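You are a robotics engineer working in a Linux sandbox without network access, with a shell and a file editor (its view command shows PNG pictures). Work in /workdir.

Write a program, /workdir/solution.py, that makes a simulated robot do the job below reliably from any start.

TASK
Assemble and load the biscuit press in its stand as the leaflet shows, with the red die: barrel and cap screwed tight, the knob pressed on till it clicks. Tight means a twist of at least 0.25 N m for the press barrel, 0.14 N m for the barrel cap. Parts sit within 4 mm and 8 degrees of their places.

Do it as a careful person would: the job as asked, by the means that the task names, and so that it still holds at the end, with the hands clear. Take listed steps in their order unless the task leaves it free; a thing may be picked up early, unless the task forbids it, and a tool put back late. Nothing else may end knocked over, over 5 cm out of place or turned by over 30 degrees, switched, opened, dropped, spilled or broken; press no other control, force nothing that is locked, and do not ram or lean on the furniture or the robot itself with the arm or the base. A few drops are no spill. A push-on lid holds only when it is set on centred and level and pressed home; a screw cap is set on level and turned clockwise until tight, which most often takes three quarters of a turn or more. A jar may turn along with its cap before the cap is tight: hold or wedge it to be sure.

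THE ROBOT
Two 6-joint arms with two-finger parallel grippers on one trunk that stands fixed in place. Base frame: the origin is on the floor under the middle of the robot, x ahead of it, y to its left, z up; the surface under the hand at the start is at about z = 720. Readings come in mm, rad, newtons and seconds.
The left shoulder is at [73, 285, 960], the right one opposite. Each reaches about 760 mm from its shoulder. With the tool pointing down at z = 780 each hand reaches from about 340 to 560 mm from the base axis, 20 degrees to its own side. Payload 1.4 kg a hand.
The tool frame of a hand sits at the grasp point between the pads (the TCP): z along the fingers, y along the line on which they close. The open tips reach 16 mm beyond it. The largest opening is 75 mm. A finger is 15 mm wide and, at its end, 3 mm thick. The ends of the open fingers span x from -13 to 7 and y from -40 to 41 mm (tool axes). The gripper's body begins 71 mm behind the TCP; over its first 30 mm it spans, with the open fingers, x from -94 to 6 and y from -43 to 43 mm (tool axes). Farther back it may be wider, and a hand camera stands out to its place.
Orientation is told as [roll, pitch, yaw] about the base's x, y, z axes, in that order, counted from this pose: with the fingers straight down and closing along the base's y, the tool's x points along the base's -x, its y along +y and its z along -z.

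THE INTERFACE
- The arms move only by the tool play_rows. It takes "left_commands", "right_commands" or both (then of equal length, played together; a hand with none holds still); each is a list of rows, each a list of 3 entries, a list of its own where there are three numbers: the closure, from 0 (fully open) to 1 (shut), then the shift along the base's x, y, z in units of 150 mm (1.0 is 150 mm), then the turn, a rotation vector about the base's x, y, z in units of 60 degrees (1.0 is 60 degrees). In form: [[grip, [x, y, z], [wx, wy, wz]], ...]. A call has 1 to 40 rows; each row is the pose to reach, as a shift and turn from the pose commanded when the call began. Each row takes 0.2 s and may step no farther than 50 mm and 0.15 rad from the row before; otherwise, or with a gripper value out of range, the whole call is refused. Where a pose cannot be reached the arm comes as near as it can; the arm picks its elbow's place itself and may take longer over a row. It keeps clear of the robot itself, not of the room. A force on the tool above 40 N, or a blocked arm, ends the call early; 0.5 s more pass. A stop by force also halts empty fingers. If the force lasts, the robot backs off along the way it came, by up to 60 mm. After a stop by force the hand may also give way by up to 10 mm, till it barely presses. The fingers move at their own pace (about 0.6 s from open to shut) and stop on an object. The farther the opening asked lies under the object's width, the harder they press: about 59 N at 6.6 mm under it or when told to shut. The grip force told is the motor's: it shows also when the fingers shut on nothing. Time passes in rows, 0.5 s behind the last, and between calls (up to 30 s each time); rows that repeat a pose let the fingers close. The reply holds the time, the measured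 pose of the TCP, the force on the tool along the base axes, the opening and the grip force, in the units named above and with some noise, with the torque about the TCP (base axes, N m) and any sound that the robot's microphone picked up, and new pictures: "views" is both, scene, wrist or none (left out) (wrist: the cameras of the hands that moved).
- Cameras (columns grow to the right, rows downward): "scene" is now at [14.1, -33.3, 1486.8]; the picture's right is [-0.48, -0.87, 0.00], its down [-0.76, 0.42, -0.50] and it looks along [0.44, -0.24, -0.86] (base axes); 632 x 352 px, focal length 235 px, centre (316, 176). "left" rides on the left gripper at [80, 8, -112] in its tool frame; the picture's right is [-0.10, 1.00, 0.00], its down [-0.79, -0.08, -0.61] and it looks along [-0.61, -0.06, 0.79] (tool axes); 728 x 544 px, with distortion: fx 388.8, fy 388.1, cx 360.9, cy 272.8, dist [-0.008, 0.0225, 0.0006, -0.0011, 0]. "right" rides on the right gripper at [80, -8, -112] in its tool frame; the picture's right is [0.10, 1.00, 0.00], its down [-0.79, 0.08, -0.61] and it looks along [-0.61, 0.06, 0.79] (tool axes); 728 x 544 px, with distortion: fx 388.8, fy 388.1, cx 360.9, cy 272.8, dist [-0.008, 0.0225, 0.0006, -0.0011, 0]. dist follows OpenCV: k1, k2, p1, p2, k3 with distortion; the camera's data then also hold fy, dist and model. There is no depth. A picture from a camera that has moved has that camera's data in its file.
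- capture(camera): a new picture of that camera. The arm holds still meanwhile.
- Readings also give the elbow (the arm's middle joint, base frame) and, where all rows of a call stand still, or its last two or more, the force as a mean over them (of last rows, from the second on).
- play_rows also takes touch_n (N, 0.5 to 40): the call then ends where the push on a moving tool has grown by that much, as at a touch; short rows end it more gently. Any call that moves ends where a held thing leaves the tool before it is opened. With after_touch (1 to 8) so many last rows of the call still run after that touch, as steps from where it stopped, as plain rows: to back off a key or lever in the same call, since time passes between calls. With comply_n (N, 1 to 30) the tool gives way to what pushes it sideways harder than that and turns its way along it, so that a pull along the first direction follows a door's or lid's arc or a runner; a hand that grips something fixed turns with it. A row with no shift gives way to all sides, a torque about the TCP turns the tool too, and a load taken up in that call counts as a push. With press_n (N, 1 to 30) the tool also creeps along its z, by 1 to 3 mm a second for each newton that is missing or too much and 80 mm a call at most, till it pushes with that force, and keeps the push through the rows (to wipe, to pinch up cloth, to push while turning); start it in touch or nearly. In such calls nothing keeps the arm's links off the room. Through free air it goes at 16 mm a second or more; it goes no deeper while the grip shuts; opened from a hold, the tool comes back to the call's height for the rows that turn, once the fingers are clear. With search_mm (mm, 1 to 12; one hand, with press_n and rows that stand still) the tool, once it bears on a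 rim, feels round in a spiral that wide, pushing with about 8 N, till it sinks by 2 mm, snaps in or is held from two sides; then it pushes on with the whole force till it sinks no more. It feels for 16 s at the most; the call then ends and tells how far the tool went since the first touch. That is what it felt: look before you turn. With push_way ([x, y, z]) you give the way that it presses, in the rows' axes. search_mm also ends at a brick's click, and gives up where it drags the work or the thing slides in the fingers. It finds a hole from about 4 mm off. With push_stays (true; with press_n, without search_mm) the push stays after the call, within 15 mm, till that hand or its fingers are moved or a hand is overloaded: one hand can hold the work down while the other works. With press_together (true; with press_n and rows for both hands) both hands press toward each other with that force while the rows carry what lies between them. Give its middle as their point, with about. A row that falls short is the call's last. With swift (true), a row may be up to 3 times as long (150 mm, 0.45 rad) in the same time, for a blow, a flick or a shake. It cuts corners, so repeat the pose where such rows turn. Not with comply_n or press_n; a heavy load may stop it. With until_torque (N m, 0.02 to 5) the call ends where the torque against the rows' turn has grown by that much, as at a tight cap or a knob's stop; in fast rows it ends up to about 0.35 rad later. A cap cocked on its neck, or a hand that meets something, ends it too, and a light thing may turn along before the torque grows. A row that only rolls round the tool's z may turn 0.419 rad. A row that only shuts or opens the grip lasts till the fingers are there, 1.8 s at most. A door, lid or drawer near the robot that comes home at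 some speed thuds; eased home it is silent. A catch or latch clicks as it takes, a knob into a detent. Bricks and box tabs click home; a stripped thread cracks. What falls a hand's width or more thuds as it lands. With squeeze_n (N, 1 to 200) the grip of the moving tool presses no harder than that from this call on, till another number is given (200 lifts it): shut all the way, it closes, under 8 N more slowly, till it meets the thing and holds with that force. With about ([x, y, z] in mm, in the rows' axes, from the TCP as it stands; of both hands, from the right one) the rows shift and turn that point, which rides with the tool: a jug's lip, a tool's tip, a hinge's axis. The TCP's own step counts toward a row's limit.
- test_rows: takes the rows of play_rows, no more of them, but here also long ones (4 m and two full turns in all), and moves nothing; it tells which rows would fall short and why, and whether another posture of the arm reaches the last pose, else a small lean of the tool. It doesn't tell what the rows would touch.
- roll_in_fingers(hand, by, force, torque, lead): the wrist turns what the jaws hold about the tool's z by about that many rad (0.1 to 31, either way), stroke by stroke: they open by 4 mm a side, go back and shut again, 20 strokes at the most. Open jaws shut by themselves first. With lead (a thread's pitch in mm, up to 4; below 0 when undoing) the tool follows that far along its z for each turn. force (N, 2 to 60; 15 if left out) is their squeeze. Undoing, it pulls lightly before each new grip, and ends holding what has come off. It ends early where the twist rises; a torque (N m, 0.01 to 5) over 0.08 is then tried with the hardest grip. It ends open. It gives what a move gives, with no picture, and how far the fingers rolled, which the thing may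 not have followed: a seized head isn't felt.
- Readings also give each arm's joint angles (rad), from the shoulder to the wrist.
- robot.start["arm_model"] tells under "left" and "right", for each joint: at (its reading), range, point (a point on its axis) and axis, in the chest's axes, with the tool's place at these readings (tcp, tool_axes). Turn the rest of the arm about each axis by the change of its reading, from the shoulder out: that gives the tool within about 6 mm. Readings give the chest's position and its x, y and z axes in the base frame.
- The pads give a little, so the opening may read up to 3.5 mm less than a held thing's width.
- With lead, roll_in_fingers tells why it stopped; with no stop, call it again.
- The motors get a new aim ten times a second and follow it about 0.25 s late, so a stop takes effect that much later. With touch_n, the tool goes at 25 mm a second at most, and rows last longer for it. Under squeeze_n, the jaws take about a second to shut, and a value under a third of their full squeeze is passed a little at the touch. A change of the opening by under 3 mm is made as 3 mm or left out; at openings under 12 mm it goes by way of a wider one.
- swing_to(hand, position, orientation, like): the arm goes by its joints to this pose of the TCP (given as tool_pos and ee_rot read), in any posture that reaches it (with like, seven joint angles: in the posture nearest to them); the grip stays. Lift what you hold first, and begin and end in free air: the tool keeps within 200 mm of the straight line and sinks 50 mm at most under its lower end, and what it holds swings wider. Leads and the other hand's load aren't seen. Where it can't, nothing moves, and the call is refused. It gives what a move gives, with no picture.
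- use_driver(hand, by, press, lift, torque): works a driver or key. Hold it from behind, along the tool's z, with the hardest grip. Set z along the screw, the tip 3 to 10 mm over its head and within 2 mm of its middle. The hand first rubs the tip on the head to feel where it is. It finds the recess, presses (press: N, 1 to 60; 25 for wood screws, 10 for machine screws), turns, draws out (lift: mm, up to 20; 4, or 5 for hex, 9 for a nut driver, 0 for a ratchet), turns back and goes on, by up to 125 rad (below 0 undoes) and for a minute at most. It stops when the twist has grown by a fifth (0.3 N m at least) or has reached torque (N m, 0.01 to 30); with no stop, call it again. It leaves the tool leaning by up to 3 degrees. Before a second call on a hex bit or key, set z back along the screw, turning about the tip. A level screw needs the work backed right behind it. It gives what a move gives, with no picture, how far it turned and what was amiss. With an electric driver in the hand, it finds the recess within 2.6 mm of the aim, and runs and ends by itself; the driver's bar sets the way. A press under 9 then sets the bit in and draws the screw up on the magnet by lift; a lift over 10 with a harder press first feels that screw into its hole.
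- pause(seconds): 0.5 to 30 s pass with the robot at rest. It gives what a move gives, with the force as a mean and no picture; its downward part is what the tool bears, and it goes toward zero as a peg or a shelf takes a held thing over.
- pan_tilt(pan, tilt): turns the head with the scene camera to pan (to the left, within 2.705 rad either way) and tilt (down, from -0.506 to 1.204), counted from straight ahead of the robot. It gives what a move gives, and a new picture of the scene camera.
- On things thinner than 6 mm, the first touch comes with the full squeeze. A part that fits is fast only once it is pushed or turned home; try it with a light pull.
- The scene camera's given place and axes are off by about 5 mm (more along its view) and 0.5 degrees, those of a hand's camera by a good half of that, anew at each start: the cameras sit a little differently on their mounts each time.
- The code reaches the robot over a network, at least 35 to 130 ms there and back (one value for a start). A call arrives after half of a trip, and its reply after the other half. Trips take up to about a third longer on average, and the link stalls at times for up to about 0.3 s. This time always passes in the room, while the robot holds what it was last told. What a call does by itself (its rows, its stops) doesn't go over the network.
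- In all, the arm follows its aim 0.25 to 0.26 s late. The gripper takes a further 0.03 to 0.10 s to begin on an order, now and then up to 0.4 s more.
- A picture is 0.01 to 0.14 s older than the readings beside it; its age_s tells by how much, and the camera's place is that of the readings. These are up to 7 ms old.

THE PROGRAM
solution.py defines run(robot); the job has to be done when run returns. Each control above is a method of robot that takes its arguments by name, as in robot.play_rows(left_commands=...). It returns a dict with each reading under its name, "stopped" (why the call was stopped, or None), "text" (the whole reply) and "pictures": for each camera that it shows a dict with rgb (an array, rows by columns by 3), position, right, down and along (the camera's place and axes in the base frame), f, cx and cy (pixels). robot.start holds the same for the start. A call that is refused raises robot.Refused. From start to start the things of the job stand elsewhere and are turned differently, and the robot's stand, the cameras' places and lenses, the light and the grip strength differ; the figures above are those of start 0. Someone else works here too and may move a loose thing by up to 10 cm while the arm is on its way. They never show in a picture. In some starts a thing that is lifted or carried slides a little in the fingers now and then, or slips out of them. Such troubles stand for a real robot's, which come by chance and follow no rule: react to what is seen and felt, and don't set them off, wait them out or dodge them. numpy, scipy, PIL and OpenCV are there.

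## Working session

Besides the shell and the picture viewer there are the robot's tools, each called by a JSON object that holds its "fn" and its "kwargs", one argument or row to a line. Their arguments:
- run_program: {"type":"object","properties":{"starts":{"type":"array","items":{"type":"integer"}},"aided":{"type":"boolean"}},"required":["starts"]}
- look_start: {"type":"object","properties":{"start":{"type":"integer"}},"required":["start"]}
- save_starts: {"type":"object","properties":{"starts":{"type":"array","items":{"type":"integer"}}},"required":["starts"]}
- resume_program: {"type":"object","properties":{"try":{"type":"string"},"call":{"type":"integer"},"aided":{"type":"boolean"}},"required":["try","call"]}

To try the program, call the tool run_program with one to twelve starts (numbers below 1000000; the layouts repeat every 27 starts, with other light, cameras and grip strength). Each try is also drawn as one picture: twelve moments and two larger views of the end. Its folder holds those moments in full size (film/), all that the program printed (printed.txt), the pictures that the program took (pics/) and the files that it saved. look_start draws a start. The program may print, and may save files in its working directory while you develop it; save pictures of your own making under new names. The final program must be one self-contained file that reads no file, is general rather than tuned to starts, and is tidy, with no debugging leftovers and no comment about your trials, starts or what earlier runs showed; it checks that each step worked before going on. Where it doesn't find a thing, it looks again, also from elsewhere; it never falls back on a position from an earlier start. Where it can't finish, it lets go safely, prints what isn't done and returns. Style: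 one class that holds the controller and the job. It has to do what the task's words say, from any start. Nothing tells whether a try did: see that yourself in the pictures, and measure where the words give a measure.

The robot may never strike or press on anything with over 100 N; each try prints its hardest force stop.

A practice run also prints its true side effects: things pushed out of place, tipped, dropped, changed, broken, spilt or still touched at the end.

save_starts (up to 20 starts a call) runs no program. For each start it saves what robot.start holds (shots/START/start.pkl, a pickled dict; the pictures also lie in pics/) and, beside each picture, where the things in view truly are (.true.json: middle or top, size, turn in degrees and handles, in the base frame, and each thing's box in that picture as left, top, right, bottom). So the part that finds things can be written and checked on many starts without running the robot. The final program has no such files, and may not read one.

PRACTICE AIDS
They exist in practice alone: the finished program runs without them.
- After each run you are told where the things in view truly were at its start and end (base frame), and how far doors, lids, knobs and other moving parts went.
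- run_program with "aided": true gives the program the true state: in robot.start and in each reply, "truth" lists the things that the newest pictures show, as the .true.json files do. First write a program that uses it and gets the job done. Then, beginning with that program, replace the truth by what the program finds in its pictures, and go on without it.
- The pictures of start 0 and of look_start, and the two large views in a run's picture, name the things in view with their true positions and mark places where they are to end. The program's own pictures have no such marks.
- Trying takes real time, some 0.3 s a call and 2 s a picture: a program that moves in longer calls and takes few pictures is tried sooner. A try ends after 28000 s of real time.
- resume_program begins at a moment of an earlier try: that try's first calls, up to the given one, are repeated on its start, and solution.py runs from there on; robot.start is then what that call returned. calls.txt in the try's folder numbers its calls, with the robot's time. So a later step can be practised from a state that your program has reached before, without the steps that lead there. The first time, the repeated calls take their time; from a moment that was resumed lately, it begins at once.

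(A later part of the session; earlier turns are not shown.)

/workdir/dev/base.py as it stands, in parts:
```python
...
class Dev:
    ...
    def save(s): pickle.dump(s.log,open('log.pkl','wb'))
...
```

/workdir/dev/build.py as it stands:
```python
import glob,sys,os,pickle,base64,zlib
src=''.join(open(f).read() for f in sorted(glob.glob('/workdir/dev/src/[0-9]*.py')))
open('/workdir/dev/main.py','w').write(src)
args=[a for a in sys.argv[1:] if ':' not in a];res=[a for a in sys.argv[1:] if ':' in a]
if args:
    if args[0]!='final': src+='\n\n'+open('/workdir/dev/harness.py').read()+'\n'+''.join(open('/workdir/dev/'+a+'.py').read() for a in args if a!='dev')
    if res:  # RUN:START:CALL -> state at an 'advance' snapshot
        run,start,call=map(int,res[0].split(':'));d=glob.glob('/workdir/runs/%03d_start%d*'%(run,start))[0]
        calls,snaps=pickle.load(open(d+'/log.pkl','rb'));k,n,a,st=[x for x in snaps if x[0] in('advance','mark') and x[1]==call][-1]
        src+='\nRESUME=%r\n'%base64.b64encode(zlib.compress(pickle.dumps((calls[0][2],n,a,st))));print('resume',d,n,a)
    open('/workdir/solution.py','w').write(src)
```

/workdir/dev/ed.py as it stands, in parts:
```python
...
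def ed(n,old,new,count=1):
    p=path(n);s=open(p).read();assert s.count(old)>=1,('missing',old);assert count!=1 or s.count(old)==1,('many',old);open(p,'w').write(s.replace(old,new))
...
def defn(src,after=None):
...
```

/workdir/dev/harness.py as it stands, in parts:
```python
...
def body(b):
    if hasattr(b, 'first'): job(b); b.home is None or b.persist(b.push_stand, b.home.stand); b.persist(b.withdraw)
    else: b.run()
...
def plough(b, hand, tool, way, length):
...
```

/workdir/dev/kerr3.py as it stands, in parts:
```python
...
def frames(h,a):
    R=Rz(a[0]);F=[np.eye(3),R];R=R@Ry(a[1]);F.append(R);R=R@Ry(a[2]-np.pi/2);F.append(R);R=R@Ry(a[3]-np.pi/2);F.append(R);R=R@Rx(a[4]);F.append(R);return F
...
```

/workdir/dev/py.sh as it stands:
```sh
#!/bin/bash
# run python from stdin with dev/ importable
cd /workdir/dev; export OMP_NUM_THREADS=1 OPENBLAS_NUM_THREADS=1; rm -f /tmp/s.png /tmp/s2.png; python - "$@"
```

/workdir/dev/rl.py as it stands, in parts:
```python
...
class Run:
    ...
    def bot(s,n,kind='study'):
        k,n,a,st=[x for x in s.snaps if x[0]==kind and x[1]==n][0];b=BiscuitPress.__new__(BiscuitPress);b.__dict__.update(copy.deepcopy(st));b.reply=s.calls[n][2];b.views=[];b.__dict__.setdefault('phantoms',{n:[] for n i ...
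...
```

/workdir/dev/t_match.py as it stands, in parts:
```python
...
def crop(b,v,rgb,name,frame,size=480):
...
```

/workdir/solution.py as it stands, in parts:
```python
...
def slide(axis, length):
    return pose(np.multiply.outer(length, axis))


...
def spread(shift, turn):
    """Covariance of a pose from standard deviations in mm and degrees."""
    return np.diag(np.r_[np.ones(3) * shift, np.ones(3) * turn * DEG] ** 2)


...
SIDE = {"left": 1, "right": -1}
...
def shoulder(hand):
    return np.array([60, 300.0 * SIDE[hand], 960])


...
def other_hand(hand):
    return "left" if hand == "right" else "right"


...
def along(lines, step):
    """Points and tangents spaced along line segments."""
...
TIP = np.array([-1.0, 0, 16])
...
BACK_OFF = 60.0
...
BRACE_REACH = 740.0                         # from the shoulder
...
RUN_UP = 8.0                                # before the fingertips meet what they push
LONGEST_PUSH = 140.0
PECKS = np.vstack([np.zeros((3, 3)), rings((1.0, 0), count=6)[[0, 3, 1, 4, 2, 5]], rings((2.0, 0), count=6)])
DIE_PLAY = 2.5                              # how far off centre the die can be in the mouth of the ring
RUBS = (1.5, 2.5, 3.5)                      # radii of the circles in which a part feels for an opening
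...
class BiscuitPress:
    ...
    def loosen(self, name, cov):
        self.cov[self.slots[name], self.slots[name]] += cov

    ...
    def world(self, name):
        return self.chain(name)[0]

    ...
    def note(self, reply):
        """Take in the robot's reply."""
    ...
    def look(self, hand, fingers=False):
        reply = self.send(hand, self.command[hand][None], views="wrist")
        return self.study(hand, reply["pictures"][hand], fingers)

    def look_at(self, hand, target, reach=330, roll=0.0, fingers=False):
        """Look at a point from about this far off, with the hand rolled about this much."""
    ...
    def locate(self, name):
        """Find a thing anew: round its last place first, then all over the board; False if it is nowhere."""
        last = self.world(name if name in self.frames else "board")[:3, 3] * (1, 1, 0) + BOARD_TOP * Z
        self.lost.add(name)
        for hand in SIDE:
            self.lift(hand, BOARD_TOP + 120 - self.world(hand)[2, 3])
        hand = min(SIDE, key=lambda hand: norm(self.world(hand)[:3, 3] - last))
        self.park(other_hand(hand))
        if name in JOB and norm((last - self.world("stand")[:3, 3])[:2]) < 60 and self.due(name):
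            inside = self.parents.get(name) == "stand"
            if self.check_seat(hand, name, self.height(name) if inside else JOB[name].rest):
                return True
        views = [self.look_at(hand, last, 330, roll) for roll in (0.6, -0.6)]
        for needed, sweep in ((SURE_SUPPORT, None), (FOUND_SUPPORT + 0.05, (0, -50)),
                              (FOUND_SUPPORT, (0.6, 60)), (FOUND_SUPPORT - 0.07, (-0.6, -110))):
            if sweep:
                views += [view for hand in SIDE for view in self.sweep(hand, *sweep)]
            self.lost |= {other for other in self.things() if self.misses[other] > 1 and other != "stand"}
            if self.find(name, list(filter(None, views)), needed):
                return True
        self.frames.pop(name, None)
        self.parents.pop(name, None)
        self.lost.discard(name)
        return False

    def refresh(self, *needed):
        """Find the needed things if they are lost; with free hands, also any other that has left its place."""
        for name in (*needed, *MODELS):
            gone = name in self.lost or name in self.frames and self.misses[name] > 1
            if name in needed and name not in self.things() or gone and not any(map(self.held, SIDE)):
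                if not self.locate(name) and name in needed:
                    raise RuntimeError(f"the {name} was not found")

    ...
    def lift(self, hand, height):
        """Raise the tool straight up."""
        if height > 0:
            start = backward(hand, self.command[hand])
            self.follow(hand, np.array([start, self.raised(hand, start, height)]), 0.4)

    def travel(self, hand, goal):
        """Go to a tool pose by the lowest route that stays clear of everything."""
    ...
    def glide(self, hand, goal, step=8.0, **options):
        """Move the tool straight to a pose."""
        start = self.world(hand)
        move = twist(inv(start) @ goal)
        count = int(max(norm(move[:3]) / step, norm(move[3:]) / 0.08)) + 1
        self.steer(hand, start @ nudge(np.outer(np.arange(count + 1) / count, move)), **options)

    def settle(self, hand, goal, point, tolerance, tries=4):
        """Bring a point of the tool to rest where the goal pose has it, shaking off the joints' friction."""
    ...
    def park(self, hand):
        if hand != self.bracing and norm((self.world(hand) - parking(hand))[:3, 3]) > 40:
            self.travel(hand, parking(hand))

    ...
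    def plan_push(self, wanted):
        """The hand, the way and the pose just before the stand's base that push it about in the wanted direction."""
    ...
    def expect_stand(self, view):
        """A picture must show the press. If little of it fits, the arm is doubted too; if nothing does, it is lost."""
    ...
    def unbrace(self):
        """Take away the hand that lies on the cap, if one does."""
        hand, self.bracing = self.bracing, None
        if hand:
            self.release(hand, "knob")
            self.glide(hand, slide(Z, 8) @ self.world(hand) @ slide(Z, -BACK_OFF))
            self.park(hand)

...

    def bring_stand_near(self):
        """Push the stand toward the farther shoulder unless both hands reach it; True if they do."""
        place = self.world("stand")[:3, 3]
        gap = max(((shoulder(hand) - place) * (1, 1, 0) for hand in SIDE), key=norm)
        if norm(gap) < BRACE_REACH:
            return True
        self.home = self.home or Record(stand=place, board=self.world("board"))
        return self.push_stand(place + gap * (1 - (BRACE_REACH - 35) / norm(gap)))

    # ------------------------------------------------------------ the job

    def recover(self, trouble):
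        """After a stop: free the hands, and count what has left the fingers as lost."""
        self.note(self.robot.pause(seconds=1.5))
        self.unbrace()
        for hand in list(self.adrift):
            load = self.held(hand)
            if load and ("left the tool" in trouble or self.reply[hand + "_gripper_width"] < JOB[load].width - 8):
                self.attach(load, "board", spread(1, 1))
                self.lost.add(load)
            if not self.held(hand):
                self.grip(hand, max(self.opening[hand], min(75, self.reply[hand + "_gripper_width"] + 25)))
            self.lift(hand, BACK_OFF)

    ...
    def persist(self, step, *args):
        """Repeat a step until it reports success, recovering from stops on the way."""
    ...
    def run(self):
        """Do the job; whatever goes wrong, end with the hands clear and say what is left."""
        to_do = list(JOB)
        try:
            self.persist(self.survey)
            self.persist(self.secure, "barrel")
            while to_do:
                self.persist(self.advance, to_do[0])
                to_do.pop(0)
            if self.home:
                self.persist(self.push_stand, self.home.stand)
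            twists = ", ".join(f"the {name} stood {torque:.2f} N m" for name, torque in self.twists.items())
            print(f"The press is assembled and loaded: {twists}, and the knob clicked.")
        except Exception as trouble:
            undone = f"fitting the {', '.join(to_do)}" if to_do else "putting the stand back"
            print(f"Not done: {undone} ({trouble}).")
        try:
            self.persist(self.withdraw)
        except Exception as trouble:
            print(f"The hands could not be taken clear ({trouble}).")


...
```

View /workdir/runs/035_start106/film.png

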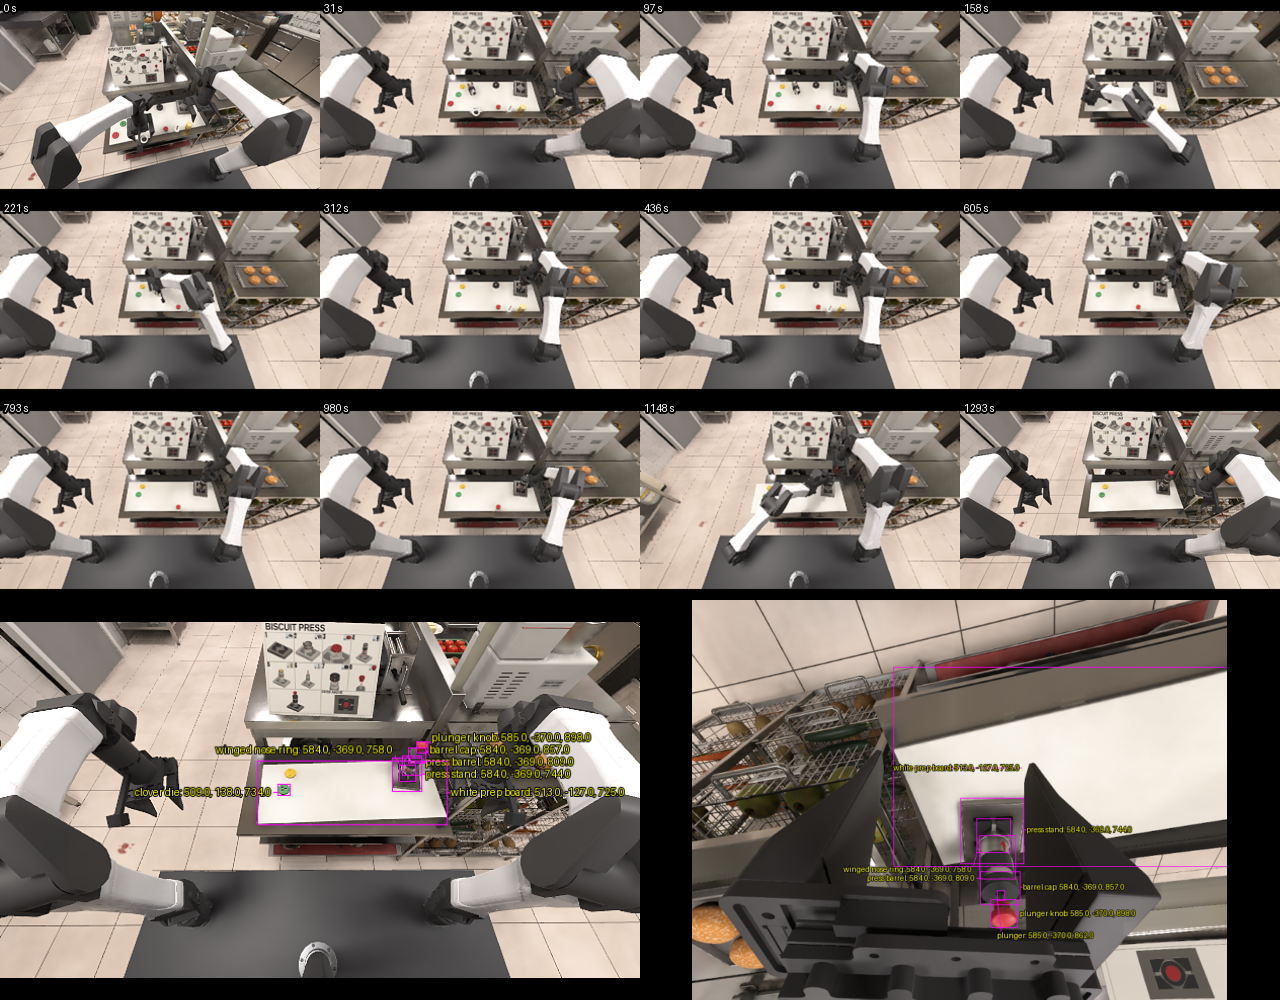

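```bash
cd /workdir; for s in 100 101 102 103 104 105 106 107; do stat -c "%y %n" runs/035_start$s/film.png; done; ls -l --time-style=full-iso runs/035_start100/pics | sed -n '2,4p;$p'; cd dev; ./py.sh <<'E'
from PIL import Image, ImageDraw
ss=[100,101,102,103,104,105,107]
W=Image.new('RGB',(1920,4*300),'black')
for i,s in enumerate(ss):
    im=Image.open(f'/workdir/runs/035_start{s}/film.png').convert('RGB');w,h=im.size
    c=im.crop((0,600,w,h)).resize((960,300));ImageDraw.Draw(c).text((4,2),str(s),fill='white')
    W.paste(c,((i%2)*960,(i//2)*300))
W.save('/tmp/ends.png')
E
```

```text
1970-01-01 00:00:00.000000000 +0000 runs/035_start100/film.png
1970-01-01 00:00:00.000000000 +0000 runs/035_start101/film.png
1970-01-01 00:00:00.000000000 +0000 runs/035_start102/film.png
1970-01-01 00:00:00.000000000 +0000 runs/035_start103/film.png
1970-01-01 00:00:00.000000000 +0000 runs/035_start104/film.png
1970-01-01 00:00:00.000000000 +0000 runs/035_start105/film.png
1970-01-01 00:00:00.000000000 +0000 runs/035_start106/film.png
1970-01-01 00:00:00.000000000 +0000 runs/035_start107/film.png
-rw-r--r-- 1 agent agent    275 1970-01-01 00:00:00.000000000 +0000 000_left.json
-rw-r--r-- 1 agent agent 511149 1970-01-01 00:00:00.000000000 +0000 000_left.png
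-rw-r--r-- 1 agent agent    275 1970-01-01 00:00:00.000000000 +0000 000_right.json
-rw-r--r-- 1 agent agent 536963 1970-01-01 00:00:00.000000000 +0000 758_left.png
```

View /tmp/ends.png

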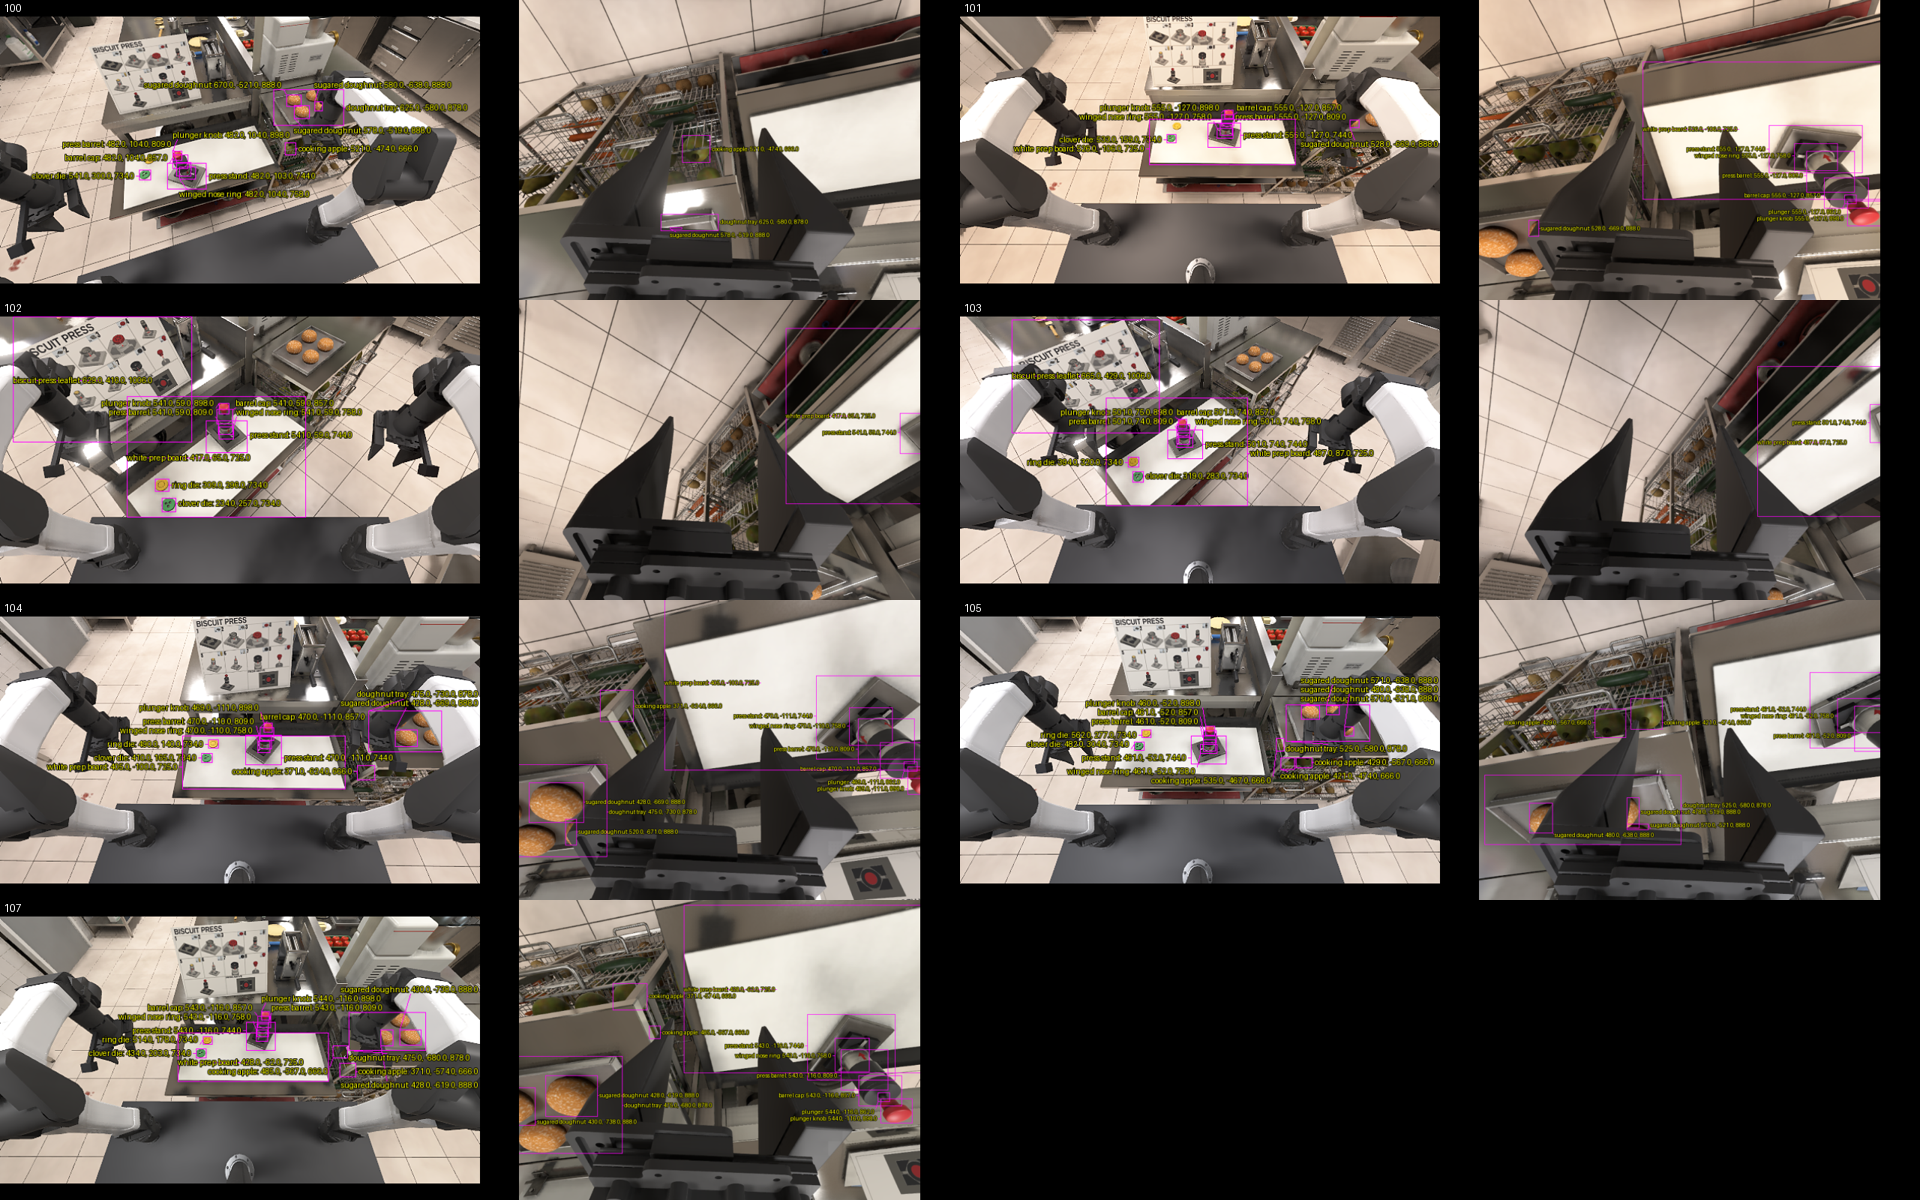

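```bash
cd /workdir; for d in runs/031_start25 runs/030_start25 runs/030_start52 runs/033_start79; do echo == $d; grep -E "push_stand|plough" $d/out.txt | cut -c1-170 | tail -42; done | head -150
```

```text
== runs/031_start25
      #476 plough 74.3 side -0.1 up 2.3 F [-3.9, -10.1, 0.4] lead [-30.  77.  -2.] st[568 -285 744 y170 t0] ca[568 -285 857 y-137 t0]
      #477 plough 91.6 side 0.2 up 1.4 F [0.0, -11.4, 0.8] lead [-33.  73.  -4.] st[567 -269 744 y171 t0] ca[567 -269 857 y-136 t0]
      #478 plough 92.4 side -0.2 up 2.0 F [3.6, -15.0, 0.7] lead [-37.  82.  -7.] st[567 -269 744 y171 t0] ca[566 -268 857 y-136 t1]
      #479 plough 93.5 side -0.1 up 1.7 F [1.7, -15.9, 3.2] lead [-39.  86.  -8.] st[567 -269 744 y171 t0] ca[566 -267 857 y-136 t1]
      #480 plough 110.4 side -1.9 up 1.3 F [1.9, -9.7, 1.8] lead [-39.  73.  -8.] st[565 -250 744 y171 t0] ca[564 -248 857 y-136 t1]
#480 t1091 plough right [ 571.1 -415.1  751. ]<150 [-0.2  1.  -0. ] 109.95 -> 110.37 62.4s
#579 t1282 push_stand [ 562.6 -344.4  729.6]
      #584 plough 0.2 side -0.9 up -0.9 F [2.9, 3.2, -1.0] lead [ 0. -7.  1.] st[564 -243 744 y171 t0] ca[564 -243 857 y-136 t0]
      #585 plough 0.4 side -0.6 up -2.0 F [1.5, 3.0, 0.3] lead [  0. -11.   3.] st[564 -243 744 y171 t0] ca[564 -243 857 y-136 t0]
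      #586 plough 0.3 side -0.1 up -1.1 F [0.4, 3.0, -2.0] lead [ -0. -16.   3.] st[564 -243 744 y171 t0] ca[564 -243 857 y-136 t0]
      #587 plough 1.3 side 0.1 up -1.9 F [1.5, 4.1, -0.4] lead [ -1. -20.   4.] st[564 -243 744 y171 t0] ca[564 -243 857 y-136 t0]
      #588 plough 1.6 side -0.1 up -2.2 F [-1.6, 2.3, -0.6] lead [ -1. -24.   6.] st[564 -243 744 y171 t0] ca[564 -243 857 y-136 t0]
      #589 plough 2.0 side 0.3 up -1.8 F [0.5, 5.0, -1.6] lead [ -2. -28.   7.] st[564 -243 744 y171 t0] ca[564 -243 857 y-136 t0]
      #590 plough 2.2 side 0.1 up -1.7 F [0.9, 5.0, -2.7] lead [ -3. -33.   8.] st[564 -243 744 y171 t0] ca[564 -243 857 y-136 t0]
      #591 plough 2.5 side 0.2 up -1.6 F [1.1, 6.6, -2.2] lead [ -3. -37.   9.] st[564 -243 744 y171 t0] ca[564 -243 857 y-136 t0]
      #592 plough 3.3 side -0.1 up -2.0 F [-3.2, 5.6, -2.5] lead [ -4. -41.  11.] st[564 -243 744 y171 t0] ca[564 -243 857 y-136 t0]
      #593 plough 3.8 side 0.1 up -1.0 F [-2.5, 5.5, -1.4] lead [ -4. -45.  11.] st[564 -243 744 y171 t0] ca[564 -243 857 y-136 t0]
      #594 plough 3.8 side 0.6 up -0.4 F [2.4, 9.3, -1.1] lead [ -6. -49.  11.] st[564 -243 744 y171 t0] ca[564 -243 857 y-136 t0]
      #595 plough 4.5 side 0.8 up -0.6 F [2.1, 10.7, -1.2] lead [ -7. -53.  12.] st[564 -243 744 y171 t0] ca[564 -243 857 y-136 t0]
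      #596 plough 4.8 side 0.6 up -0.3 F [1.6, 10.6, -2.0] lead [ -8. -57.  12.] st[564 -243 744 y171 t0] ca[564 -243 857 y-136 t0]
      #597 plough 5.2 side 0.1 up -0.2 F [1.2, 9.0, -2.8] lead [ -8. -61.  13.] st[564 -243 744 y171 t0] ca[564 -243 857 y-136 t0]
      #598 plough 5.6 side 0.2 up -0.0 F [1.1, 12.1, -2.9] lead [ -9. -65.  13.] st[564 -243 744 y171 t0] ca[564 -243 857 y-136 t0]
      #599 plough 6.3 side -0.4 up -0.4 F [-2.1, 9.0, -2.0] lead [ -9. -69.  14.] st[564 -243 744 y171 t0] ca[564 -243 857 y-136 t0]
      #600 plough 6.6 side -0.1 up -0.3 F [-2.0, 11.6, -1.2] lead [-10. -73.  15.] st[564 -243 744 y171 t0] ca[564 -243 857 y-136 t0]
      #601 plough 7.1 side 0.3 up 0.1 F [-0.1, 13.9, -2.4] lead [-11. -77.  15.] st[564 -243 744 y171 t0] ca[564 -243 857 y-136 t0]
      #602 plough 7.7 side 0.2 up 0.1 F [0.5, 13.8, -2.0] lead [-12. -81.  15.] st[564 -243 744 y171 t0] ca[564 -243 857 y-136 t0]
      #603 plough 8.1 side 0.2 up -0.1 F [0.1, 13.6, -1.0] lead [-13. -85.  16.] st[564 -243 744 y171 t0] ca[564 -243 857 y-136 t0]
      #604 plough 8.9 side 0.3 up -0.1 F [1.1, 15.9, -0.6] lead [-14. -89.  16.] st[564 -244 744 y171 t0] ca[564 -243 857 y-136 t0]
      #605 plough 33.4 side 2.7 up 1.5 F [-0.2, 8.6, -2.5] lead [-16. -69.  15.] st[563 -271 744 y170 t0] ca[563 -270 857 y-136 t0]
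      #606 plough 38.7 side 3.9 up 2.9 F [4.8, 16.0, -2.2] lead [-22. -78.  12.] st[563 -275 744 y170 t0] ca[563 -274 857 y-137 t0]
      #607 plough 39.4 side 3.2 up 2.4 F [1.1, 15.0, 0.4] lead [-25. -83.  10.] st[563 -275 744 y170 t0] ca[563 -275 857 y-137 t0]
      #608 plough 40.0 side 2.6 up 2.3 F [0.1, 15.3, 0.1] lead [-27. -87.   9.] st[563 -275 744 y170 t0] ca[563 -275 857 y-137 t0]
      #609 plough 58.0 side 2.8 up 2.5 F [2.7, 11.1, -3.8] lead [-28. -74.   9.] st[562 -294 744 y170 t0] ca[562 -294 857 y-137 t0]
      #610 plough 79.8 side 0.4 up 2.5 F [1.7, 10.4, 1.1] lead [-29. -64.   7.] st[557 -317 744 y169 t0] ca[557 -317 857 y-137 t0]
      #611 plough 80.9 side 0.7 up 2.2 F [1.2, 14.4, 2.4] lead [-33. -76.   3.] st[557 -317 744 y169 t0] ca[557 -317 857 y-137 t0]
      #612 plough 81.5 side 0.6 up 2.3 F [1.8, 15.2, 2.1] lead [-35. -79.   2.] st[557 -317 744 y169 t0] ca[557 -317 857 y-137 t0]
      #613 plough 81.8 side -0.1 up 2.1 F [1.1, 14.4, 2.1] lead [-35. -83.   1.] st[557 -317 744 y169 t0] ca[557 -317 857 y-137 t0]
      #614 plough 82.5 side 0.5 up 2.0 F [1.3, 16.1, 1.6] lead [-37. -87.   1.] st[557 -317 744 y169 t0] ca[557 -317 857 y-137 t0]
      #615 plough 95.7 side 0.6 up 2.0 F [1.9, 12.6, 0.6] lead [-37. -78.   0.] st[556 -331 744 y169 t0] ca[556 -331 857 y-138 t0]
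      #616 plough 121.7 side -0.6 up 1.9 F [3.7, 10.2, -0.3] lead [-37. -62.  -1.] st[552 -359 744 y169 t0] ca[552 -358 857 y-138 t0]
#616 t1320 plough right [ 556.6 -176.   751.3]<150 [-0.1 -1.   0. ] 109.98 -> 121.71 55.9s
#622 t1333 push_stand [ 562.6 -344.4  729.6]
== runs/030_start25
#442 t1053 push_stand [ 493.6 -255.9  729.6]
== runs/030_start52
#445 t1017 push_stand [ 491.4 -257.6  729.3]
== runs/033_start79
      #520 plough 104.8 side -0.5 up 2.2 F [6.1, -13.5, -0.5] lead [-37.  76.  -5.] st[564 -256 744 y171 t0] ca[563 -254 857 y-105 t1]
      #521 plough 105.3 side -0.3 up 0.9 F [0.7, -14.9, 1.5] lead [-40.  82.  -6.] st[564 -256 744 y171 t0] ca[563 -254 857 y-105 t1]
      #522 plough 110.9 side -1.4 up 1.9 F [2.9, -12.2, 3.2] lead [-42.  81.  -7.] st[564 -250 744 y171 t0] ca[562 -247 857 y-105 t2]
      #523 plough 123.4 side -1.0 up 1.0 F [4.5, -13.6, 2.4] lead [-42.  75.  -7.] st[562 -238 744 y171 t0] ca[560 -235 858 y-105 t2]
#523 t1147 plough right [ 569.3 -419.1  751. ]<150 [-0.2  1.  -0. ] 111.85 -> 123.35 67.8s
#626 t1347 push_stand [ 561.2 -348.2  729.5]
      #632 plough 0.0 side 0.4 up -1.4 F [1.0, 3.1, 1.9] lead [-1. -7.  1.] st[562 -238 744 y171 t0] ca[562 -238 857 y-105 t0]
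      #633 plough 0.8 side 0.6 up -1.7 F [-1.4, 2.0, 0.2] lead [ -2. -11.   2.] st[562 -238 744 y171 t0] ca[562 -238 857 y-105 t0]
      #634 plough 1.1 side 0.9 up -1.2 F [2.0, 4.1, -1.2] lead [ -3. -16.   3.] st[562 -238 744 y171 t0] ca[562 -238 857 y-105 t0]
      #635 plough 1.4 side 0.8 up -0.8 F [3.1, 6.0, -0.4] lead [ -3. -20.   4.] st[562 -238 744 y171 t0] ca[562 -238 857 y-105 t0]
      #636 plough 1.8 side 1.2 up -0.5 F [1.0, 4.7, -0.3] lead [ -5. -24.   4.] st[562 -238 744 y171 t0] ca[562 -238 857 y-105 t0]
      #637 plough 2.1 side 1.1 up -0.4 F [0.6, 5.2, -0.1] lead [ -6. -28.   4.] st[562 -238 744 y171 t0] ca[562 -238 857 y-105 t0]
      #638 plough 2.7 side 0.3 up -0.6 F [-3.6, 3.3, -1.1] lead [ -6. -32.   5.] st[562 -238 744 y171 t0] ca[562 -238 857 y-105 t0]
      #639 plough 2.9 side 1.1 up -0.3 F [1.8, 7.2, 0.3] lead [ -7. -37.   5.] st[562 -238 744 y171 t0] ca[562 -238 857 y-105 t0]
      #640 plough 3.2 side 1.2 up 0.2 F [3.5, 9.2, -1.2] lead [ -8. -41.   5.] st[562 -238 744 y171 t0] ca[562 -238 857 y-105 t0]
      #641 plough 3.9 side -0.1 up -0.7 F [-4.5, 2.8, -0.6] lead [ -8. -45.   6.] st[562 -238 744 y171 t0] ca[562 -238 857 y-105 t0]
      #642 plough 4.4 side 0.0 up -0.9 F [-3.2, 6.8, -0.5] lead [ -9. -49.   7.] st[562 -238 744 y171 t0] ca[562 -238 857 y-105 t0]
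      #643 plough 4.3 side 0.6 up -0.6 F [-0.8, 6.6, 1.5] lead [-10. -53.   7.] st[562 -238 744 y171 t0] ca[562 -238 857 y-105 t0]
      #644 plough 5.3 side -0.1 up -1.1 F [-5.1, 6.5, -0.5] lead [-11. -57.   9.] st[562 -238 744 y171 t0] ca[562 -238 857 y-105 t0]
      #645 plough 5.6 side 0.2 up -0.7 F [0.2, 9.8, 0.2] lead [-12. -61.   9.] st[562 -238 744 y171 t0] ca[562 -238 857 y-105 t0]
      #646 plough 5.7 side 0.5 up -0.2 F [1.7, 12.6, -0.6] lead [-13. -65.  10.] st[562 -238 744 y171 t0] ca[562 -238 857 y-105 t0]
      #647 plough 6.4 side -0.0 up -0.4 F [-0.3, 10.5, -1.3] lead [-13. -69.  10.] st[562 -239 744 y171 t0] ca[562 -239 857 y-105 t0]
      #648 plough 6.7 side 0.4 up -0.3 F [0.2, 13.6, -0.9] lead [-14. -73.  11.] st[562 -239 744 y171 t0] ca[562 -239 857 y-105 t0]
      #649 plough 7.2 side -0.4 up -0.9 F [-2.0, 11.1, -1.4] lead [-14. -77.  12.] st[562 -239 744 y171 t0] ca[562 -239 857 y-105 t0]
      #650 plough 7.4 side -0.1 up -0.4 F [-0.2, 13.9, -1.3] lead [-15. -81.  13.] st[562 -239 744 y171 t0] ca[562 -239 857 y-105 t0]
      #651 plough 8.2 side -0.0 up -0.4 F [0.2, 13.6, -0.8] lead [-16. -85.  14.] st[562 -239 744 y171 t0] ca[562 -239 857 y-105 t0]
      #652 plough 8.8 side 0.2 up 0.1 F [1.4, 16.0, -3.1] lead [-17. -88.  14.] st[562 -239 744 y171 t0] ca[562 -239 857 y-105 t0]
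      #653 plough 23.4 side 0.8 up -0.1 F [0.0, 10.3, -2.9] lead [-18. -78.  14.] st[561 -255 744 y171 t0] ca[561 -255 857 y-105 t0]
      #654 plough 47.6 side 1.7 up 2.5 F [4.8, 11.4, -2.2] lead [-20. -65.  12.] st[559 -280 744 y170 t0] ca[559 -280 857 y-106 t0]
      #655 plough 52.3 side 1.3 up 2.2 F [2.0, 15.3, -0.3] lead [-24. -75.   8.] st[559 -284 744 y170 t0] ca[559 -284 857 y-106 t0]
      #656 plough 53.2 side 0.9 up 2.0 F [1.0, 14.6, 0.6] lead [-26. -80.   7.] st[559 -284 744 y170 t0] ca[559 -284 857 y-106 t0]
      #657 plough 54.0 side 0.7 up 1.8 F [-3.5, 14.3, 1.8] lead [-27. -83.   7.] st[559 -284 744 y170 t0] ca[559 -284 857 y-106 t0]
      #658 plough 54.0 side 0.9 up 1.8 F [-1.9, 14.6, 0.3] lead [-29. -88.   6.] st[559 -284 744 y170 t0] ca[559 -284 857 y-106 t0]
      #659 plough 74.3 side -0.1 up 1.2 F [-0.9, 10.0, 0.0] lead [-28. -72.   6.] st[556 -306 744 y170 t0] ca[556 -306 857 y-106 t0]
      #660 plough 94.8 side -0.1 up 1.9 F [3.8, 10.9, 0.9] lead [-30. -64.   4.] st[554 -327 744 y169 t0] ca[554 -327 857 y-107 t0]
      #661 plough 98.5 side -0.1 up 1.8 F [1.0, 13.7, 3.7] lead [-33. -73.   1.] st[553 -330 744 y169 t0] ca[554 -330 857 y-107 t0]
      #662 plough 99.6 side -0.2 up 0.9 F [-0.6, 13.4, 2.8] lead [-34. -78.   1.] st[553 -330 744 y169 t0] ca[554 -330 857 y-107 t0]
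      #663 plough 100.0 side 0.8 up 1.0 F [1.9, 15.5, 2.6] lead [-36. -82.   1.] st[553 -330 744 y169 t0] ca[554 -330 857 y-107 t0]
      #664 plough 100.5 side 0.6 up 0.9 F [0.6, 16.3, 2.5] lead [-37. -85.   1.] st[553 -330 744 y169 t0] ca[554 -330 857 y-107 t0]
      #665 plough 120.5 side 0.7 up 0.8 F [3.3, 10.8, 0.6] lead [-37. -70.   1.] st[552 -352 744 y169 t0] ca[552 -352 857 y-107 t0]
#665 t1389 plough right [ 555.6 -174.5  751.1]<150 [-0.1 -1.   0. ] 115.07 -> 120.51 64.8s
#671 t1402 push_stand [ 561.2 -348.2  729.5]
```

```bash
cd /workdir; awk '{d=$2-p; p=$2; printf "%s:%.1f%s ", $1, d, ($4=="play_rows"?"":"("$4")")}' runs/035_start106/calls.txt | tr ' ' '\n' | tail -215 | tr '\n' ' '; echo; ls runs/035_start106/pics/*.png | tail -24 | xargs -n1 basename | tr '\n' ' '
```

```text
437:0.8 438:0.8 439:0.7 440:0.8 441:0.8 442:0.7 443:0.8 444:0.7 445:0.8 446:0.7 447:0.8 448:0.9 449:0.7 450:0.8 451:0.8 452:0.7 453:0.8 454:0.8 455:0.8 456:0.8 457:0.7 458:0.8 459:0.7 460:0.9 461:0.8 462:0.7 463:0.8 464:0.7 465:0.8 466:0.7 467:0.8 468:0.8 469:0.8 470:0.7 471:1.8 472:2.0 473:3.2 474:0.7 475:4.1 476:0.7 477:4.6 478:6.0 479:0.7 480:1.3 481:2.4 482:2.3 483:0.8 484:1.5 485:2.3 486:0.8 487:2.5 488:2.4 489:2.3 490:2.4 491:0.0(test_rows) 492:1.8 493:3.1 494:0.8 495:1.9 496:2.4 497:2.4 498:2.4 499:1.5 500:1.1(pause) 501:1.5 502:1.8 503:1.7 504:1.8 505:1.0 506:1.0 507:1.9 508:1.0 509:2.0 510:2.1 511:6.0 512:0.8 513:6.0 514:0.8 515:2.3 516:0.7 517:1.5 518:0.8 519:2.4 520:1.5 521:1.0(pause) 522:1.4 523:0.8 524:5.5 525:6.2 526:0.7 527:1.3 528:2.4 529:2.3 530:0.8 531:1.4 532:2.4 533:0.7 534:2.5 535:2.3 536:2.4 537:2.3 538:1.8 539:0.9 540:1.1(pause) 541:4.2 542:0.8 543:2.5 544:2.4 545:0.8 546:2.5 547:2.3 548:2.4 549:1.5 550:1.8 551:1.7 552:0.1(test_rows) 553:1.7 554:0.0(test_rows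) 555:1.8 556:0.0(test_rows) 557:1.8 558:0.1(test_rows) 559:1.8 560:0.0(test_rows) 561:1.8 562:1.7 563:0.8 564:2.0 565:2.1 566:6.2 567:1.5 568:0.8 569:1.0 570:2.1 571:0.7 572:5.1 573:0.8 574:3.3 575:2.3 576:0.8 577:0.7 578:0.8 579:0.7 580:0.8 581:0.7 582:0.8 583:0.7 584:0.8 585:0.8 586:0.7 587:0.8 588:0.7 589:0.9 590:0.7 591:0.8 592:0.7 593:0.8 594:0.7 595:0.8 596:0.7 597:0.8 598:0.7 599:0.8 600:0.7 601:0.8 602:0.8 603:0.8 604:0.7 605:0.8 606:0.8 607:0.8 608:0.7 609:0.9 610:0.8 611:1.5 612:2.0 613:3.8 614:0.7 615:3.9 616:0.7 617:7.0 618:0.7 619:3.3 620:2.3 621:0.8 622:0.7 623:0.8 624:0.7 625:0.8 626:0.7 627:0.8 628:0.7 629:1.0 630:0.8 631:0.7 632:0.8 633:0.9 634:0.8 635:0.7 636:0.8 637:0.7 638:0.8 639:0.7 640:0.8 641:0.7 642:0.8 643:0.7 644:0.9 645:1.7 646:2.0 647:3.4 648:0.7 649:3.9 650:0.7 651:3.2 
485_right.png 526_right.png 528_right.png 531_left.png 536_left.png 539_left.png 547_right.png 565_right.png 568_right.png 570_right.png 572_right.png 577_right.png 580_left.png 584_left.png 587_left.png 597_right.png 600_right.png 626_right.png 628_right.png 670_right.png 672_right.png 674_right.png 705_right.png 707_right.png 
```

```bash
cd /workdir/dev; cp -r src src_035; ./py.sh <<'E'
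from ed import *
defn('''
    def push_stand(self, shift):
        """Push the stand at its base by about this shift; the board slides along."""
        hand, way, tool = self.plan_push(shift / norm(shift))
        grasp = inv(self.world("stand")) @ tool
        self.park(other_hand(hand))
        self.opening[hand] = 0
        self.travel(hand, slide(Z, BACK_OFF) @ tool)
        self.expect_stand(self.look(hand))
        tool = self.world("stand") @ grasp
        self.glide(hand, tool, 8, touch_n=15)
        self.settle(hand, tool, TIP, 1.5, 2)
        self.lost.add("stand")
        pushed = max(self.plough(hand, tool, way, RUN_UP + min(shift @ way, LONGEST_PUSH)) - RUN_UP - 4, 0)
        self.glide(hand, slide(way, pushed - RUN_UP) @ tool, 6)
        self.lift(hand, BACK_OFF)
        self.lost.discard("stand")
        self.frames["board"] = slide(way, pushed) @ self.frames["board"]
        self.loosen("board", spread((6, 6, 0), (0, 0, 2.5)))
        self.loosen("stand", spread((2, 2, 0), (0, 0, 2)))
        self.opening[hand] = 75
        for roll in (0.6, -0.6):
            if view := self.look_at(hand, self.world("stand")[:3, 3], 330, roll):
                self.expect_stand(view)
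''')
defn('''
    def bring_stand_near(self):
        """Push the stand toward the farther shoulder unless both hands reach it; True if they do."""
        place = self.world("stand")[:3, 3]
        gap = max(((shoulder(hand) - place) * (1, 1, 0) for hand in SIDE), key=norm)
        if norm(gap) < BRACE_REACH:
            return True
        self.home = self.home or Record(stand=place, board=self.world("board"))
        self.push_stand(gap * (1 - (BRACE_REACH - 35) / norm(gap)))
        return False
''')
defn('''
    def put_stand_back(self):
        """Push the stand toward where it stood, aiming half a jump short; True once it is there."""
        self.refresh("stand")
        gap = (self.home.stand - self.world("stand")[:3, 3]) * (1, 1, 0)
        if norm(gap) < JUMP:
            return True
        self.push_stand(gap * (1 - JUMP / 2 / norm(gap)))
        return False
''',after='bring_stand_near')
ed(8,'self.persist(self.push_stand, self.home.stand)','self.persist(self.put_stand_back)')
ed(4,'''LONGEST_PUSH = 140.0
''','''LONGEST_PUSH = 140.0
JUMP = 30.0                                 # how far a pushed thing may lurch once the soft arm has freed it
''')
ed(8,'''        self.note(self.robot.pause(seconds=1.5))
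        self.unbrace()
''','''        print(f"Recovering from a stop: {trouble}.")
        self.note(self.robot.pause(seconds=1.5))
        self.unbrace()
''')
ed(5,'''        last = self.world(name if name in self.frames else "board")''','''        print(f"Looking for the {name} again.")
        last = self.world(name if name in self.frames else "board")''')
E
sed -i 's/b.persist(b.push_stand, b.home.stand)/b.persist(b.put_stand_back)/' harness.py
cd /workdir; python dev/build.py final; python -m py_compile solution.py && diff dev/final_035.py solution.py; awk 'length>120' solution.py
cd dev; ./py.sh <<'E'
from rl import *
r=Run(33,79)
for n in (626,671):
    k=max(x[1] for x in r.snaps if x[0]=='studied' and x[1]<=n);b,_=r.bot(k,'studied')
    def push(shift): print(' push',shift,'way',b.plan_push(shift/norm(shift))[1].round(2))
    b.push_stand=push
    print(n,b.world('stand')[:3,3],b.home.stand,b.put_stand_back())
k=max(x[1] for x in r.snaps if x[0]=='studied' and x[1]<=440);b,_=r.bot(k,'studied');b.push_stand=push
print(b.bring_stand_near())
E
```

```text
709a710
> JUMP = 30.0                                 # how far a pushed thing may lurch once the soft arm has freed it
1120a1122
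>         print(f"Looking for the {name} again.")
1931,1936c1933,1934
<     def push_stand(self, target):
<         """Push the stand at its base toward a place; the board slides along. True once it is there."""
<         self.refresh("stand")
<         shift = (target - self.world("stand")[:3, 3]) * (1, 1, 0)
<         if norm(shift) < 25:
<             return True
---
>     def push_stand(self, shift):
>         """Push the stand at its base by about this shift; the board slides along."""
1958d1955
<         return False
1967c1964,1974
<         return self.push_stand(place + gap * (1 - (BRACE_REACH - 35) / norm(gap)))
---
>         self.push_stand(gap * (1 - (BRACE_REACH - 35) / norm(gap)))
>         return False
> 
>     def put_stand_back(self):
>         """Push the stand toward where it stood, aiming half a jump short; True once it is there."""
>         self.refresh("stand")
>         gap = (self.home.stand - self.world("stand")[:3, 3]) * (1, 1, 0)
>         if norm(gap) < JUMP:
>             return True
>         self.push_stand(gap * (1 - JUMP / 2 / norm(gap)))
>         return False
1972a1980
>         print(f"Recovering from a stop: {trouble}.")
2051c2059
<                 self.persist(self.push_stand, self.home.stand)
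---
>                 self.persist(self.put_stand_back)
 push [  2.4 -92.5   0. ] way [-0.1 -1.   0. ]
626 [ 558.4 -240.7  729.4] [ 561.2 -348.2  729.5] False
671 [ 545.6 -364.6  729.5] [ 561.2 -348.2  729.5] True
 push [-70.   90.5   0. ] way [-0.2  1.  -0. ]
False
```

```bash
cd /workdir; cp solution.py dev/final_036.py
```

```text
(no output)
```

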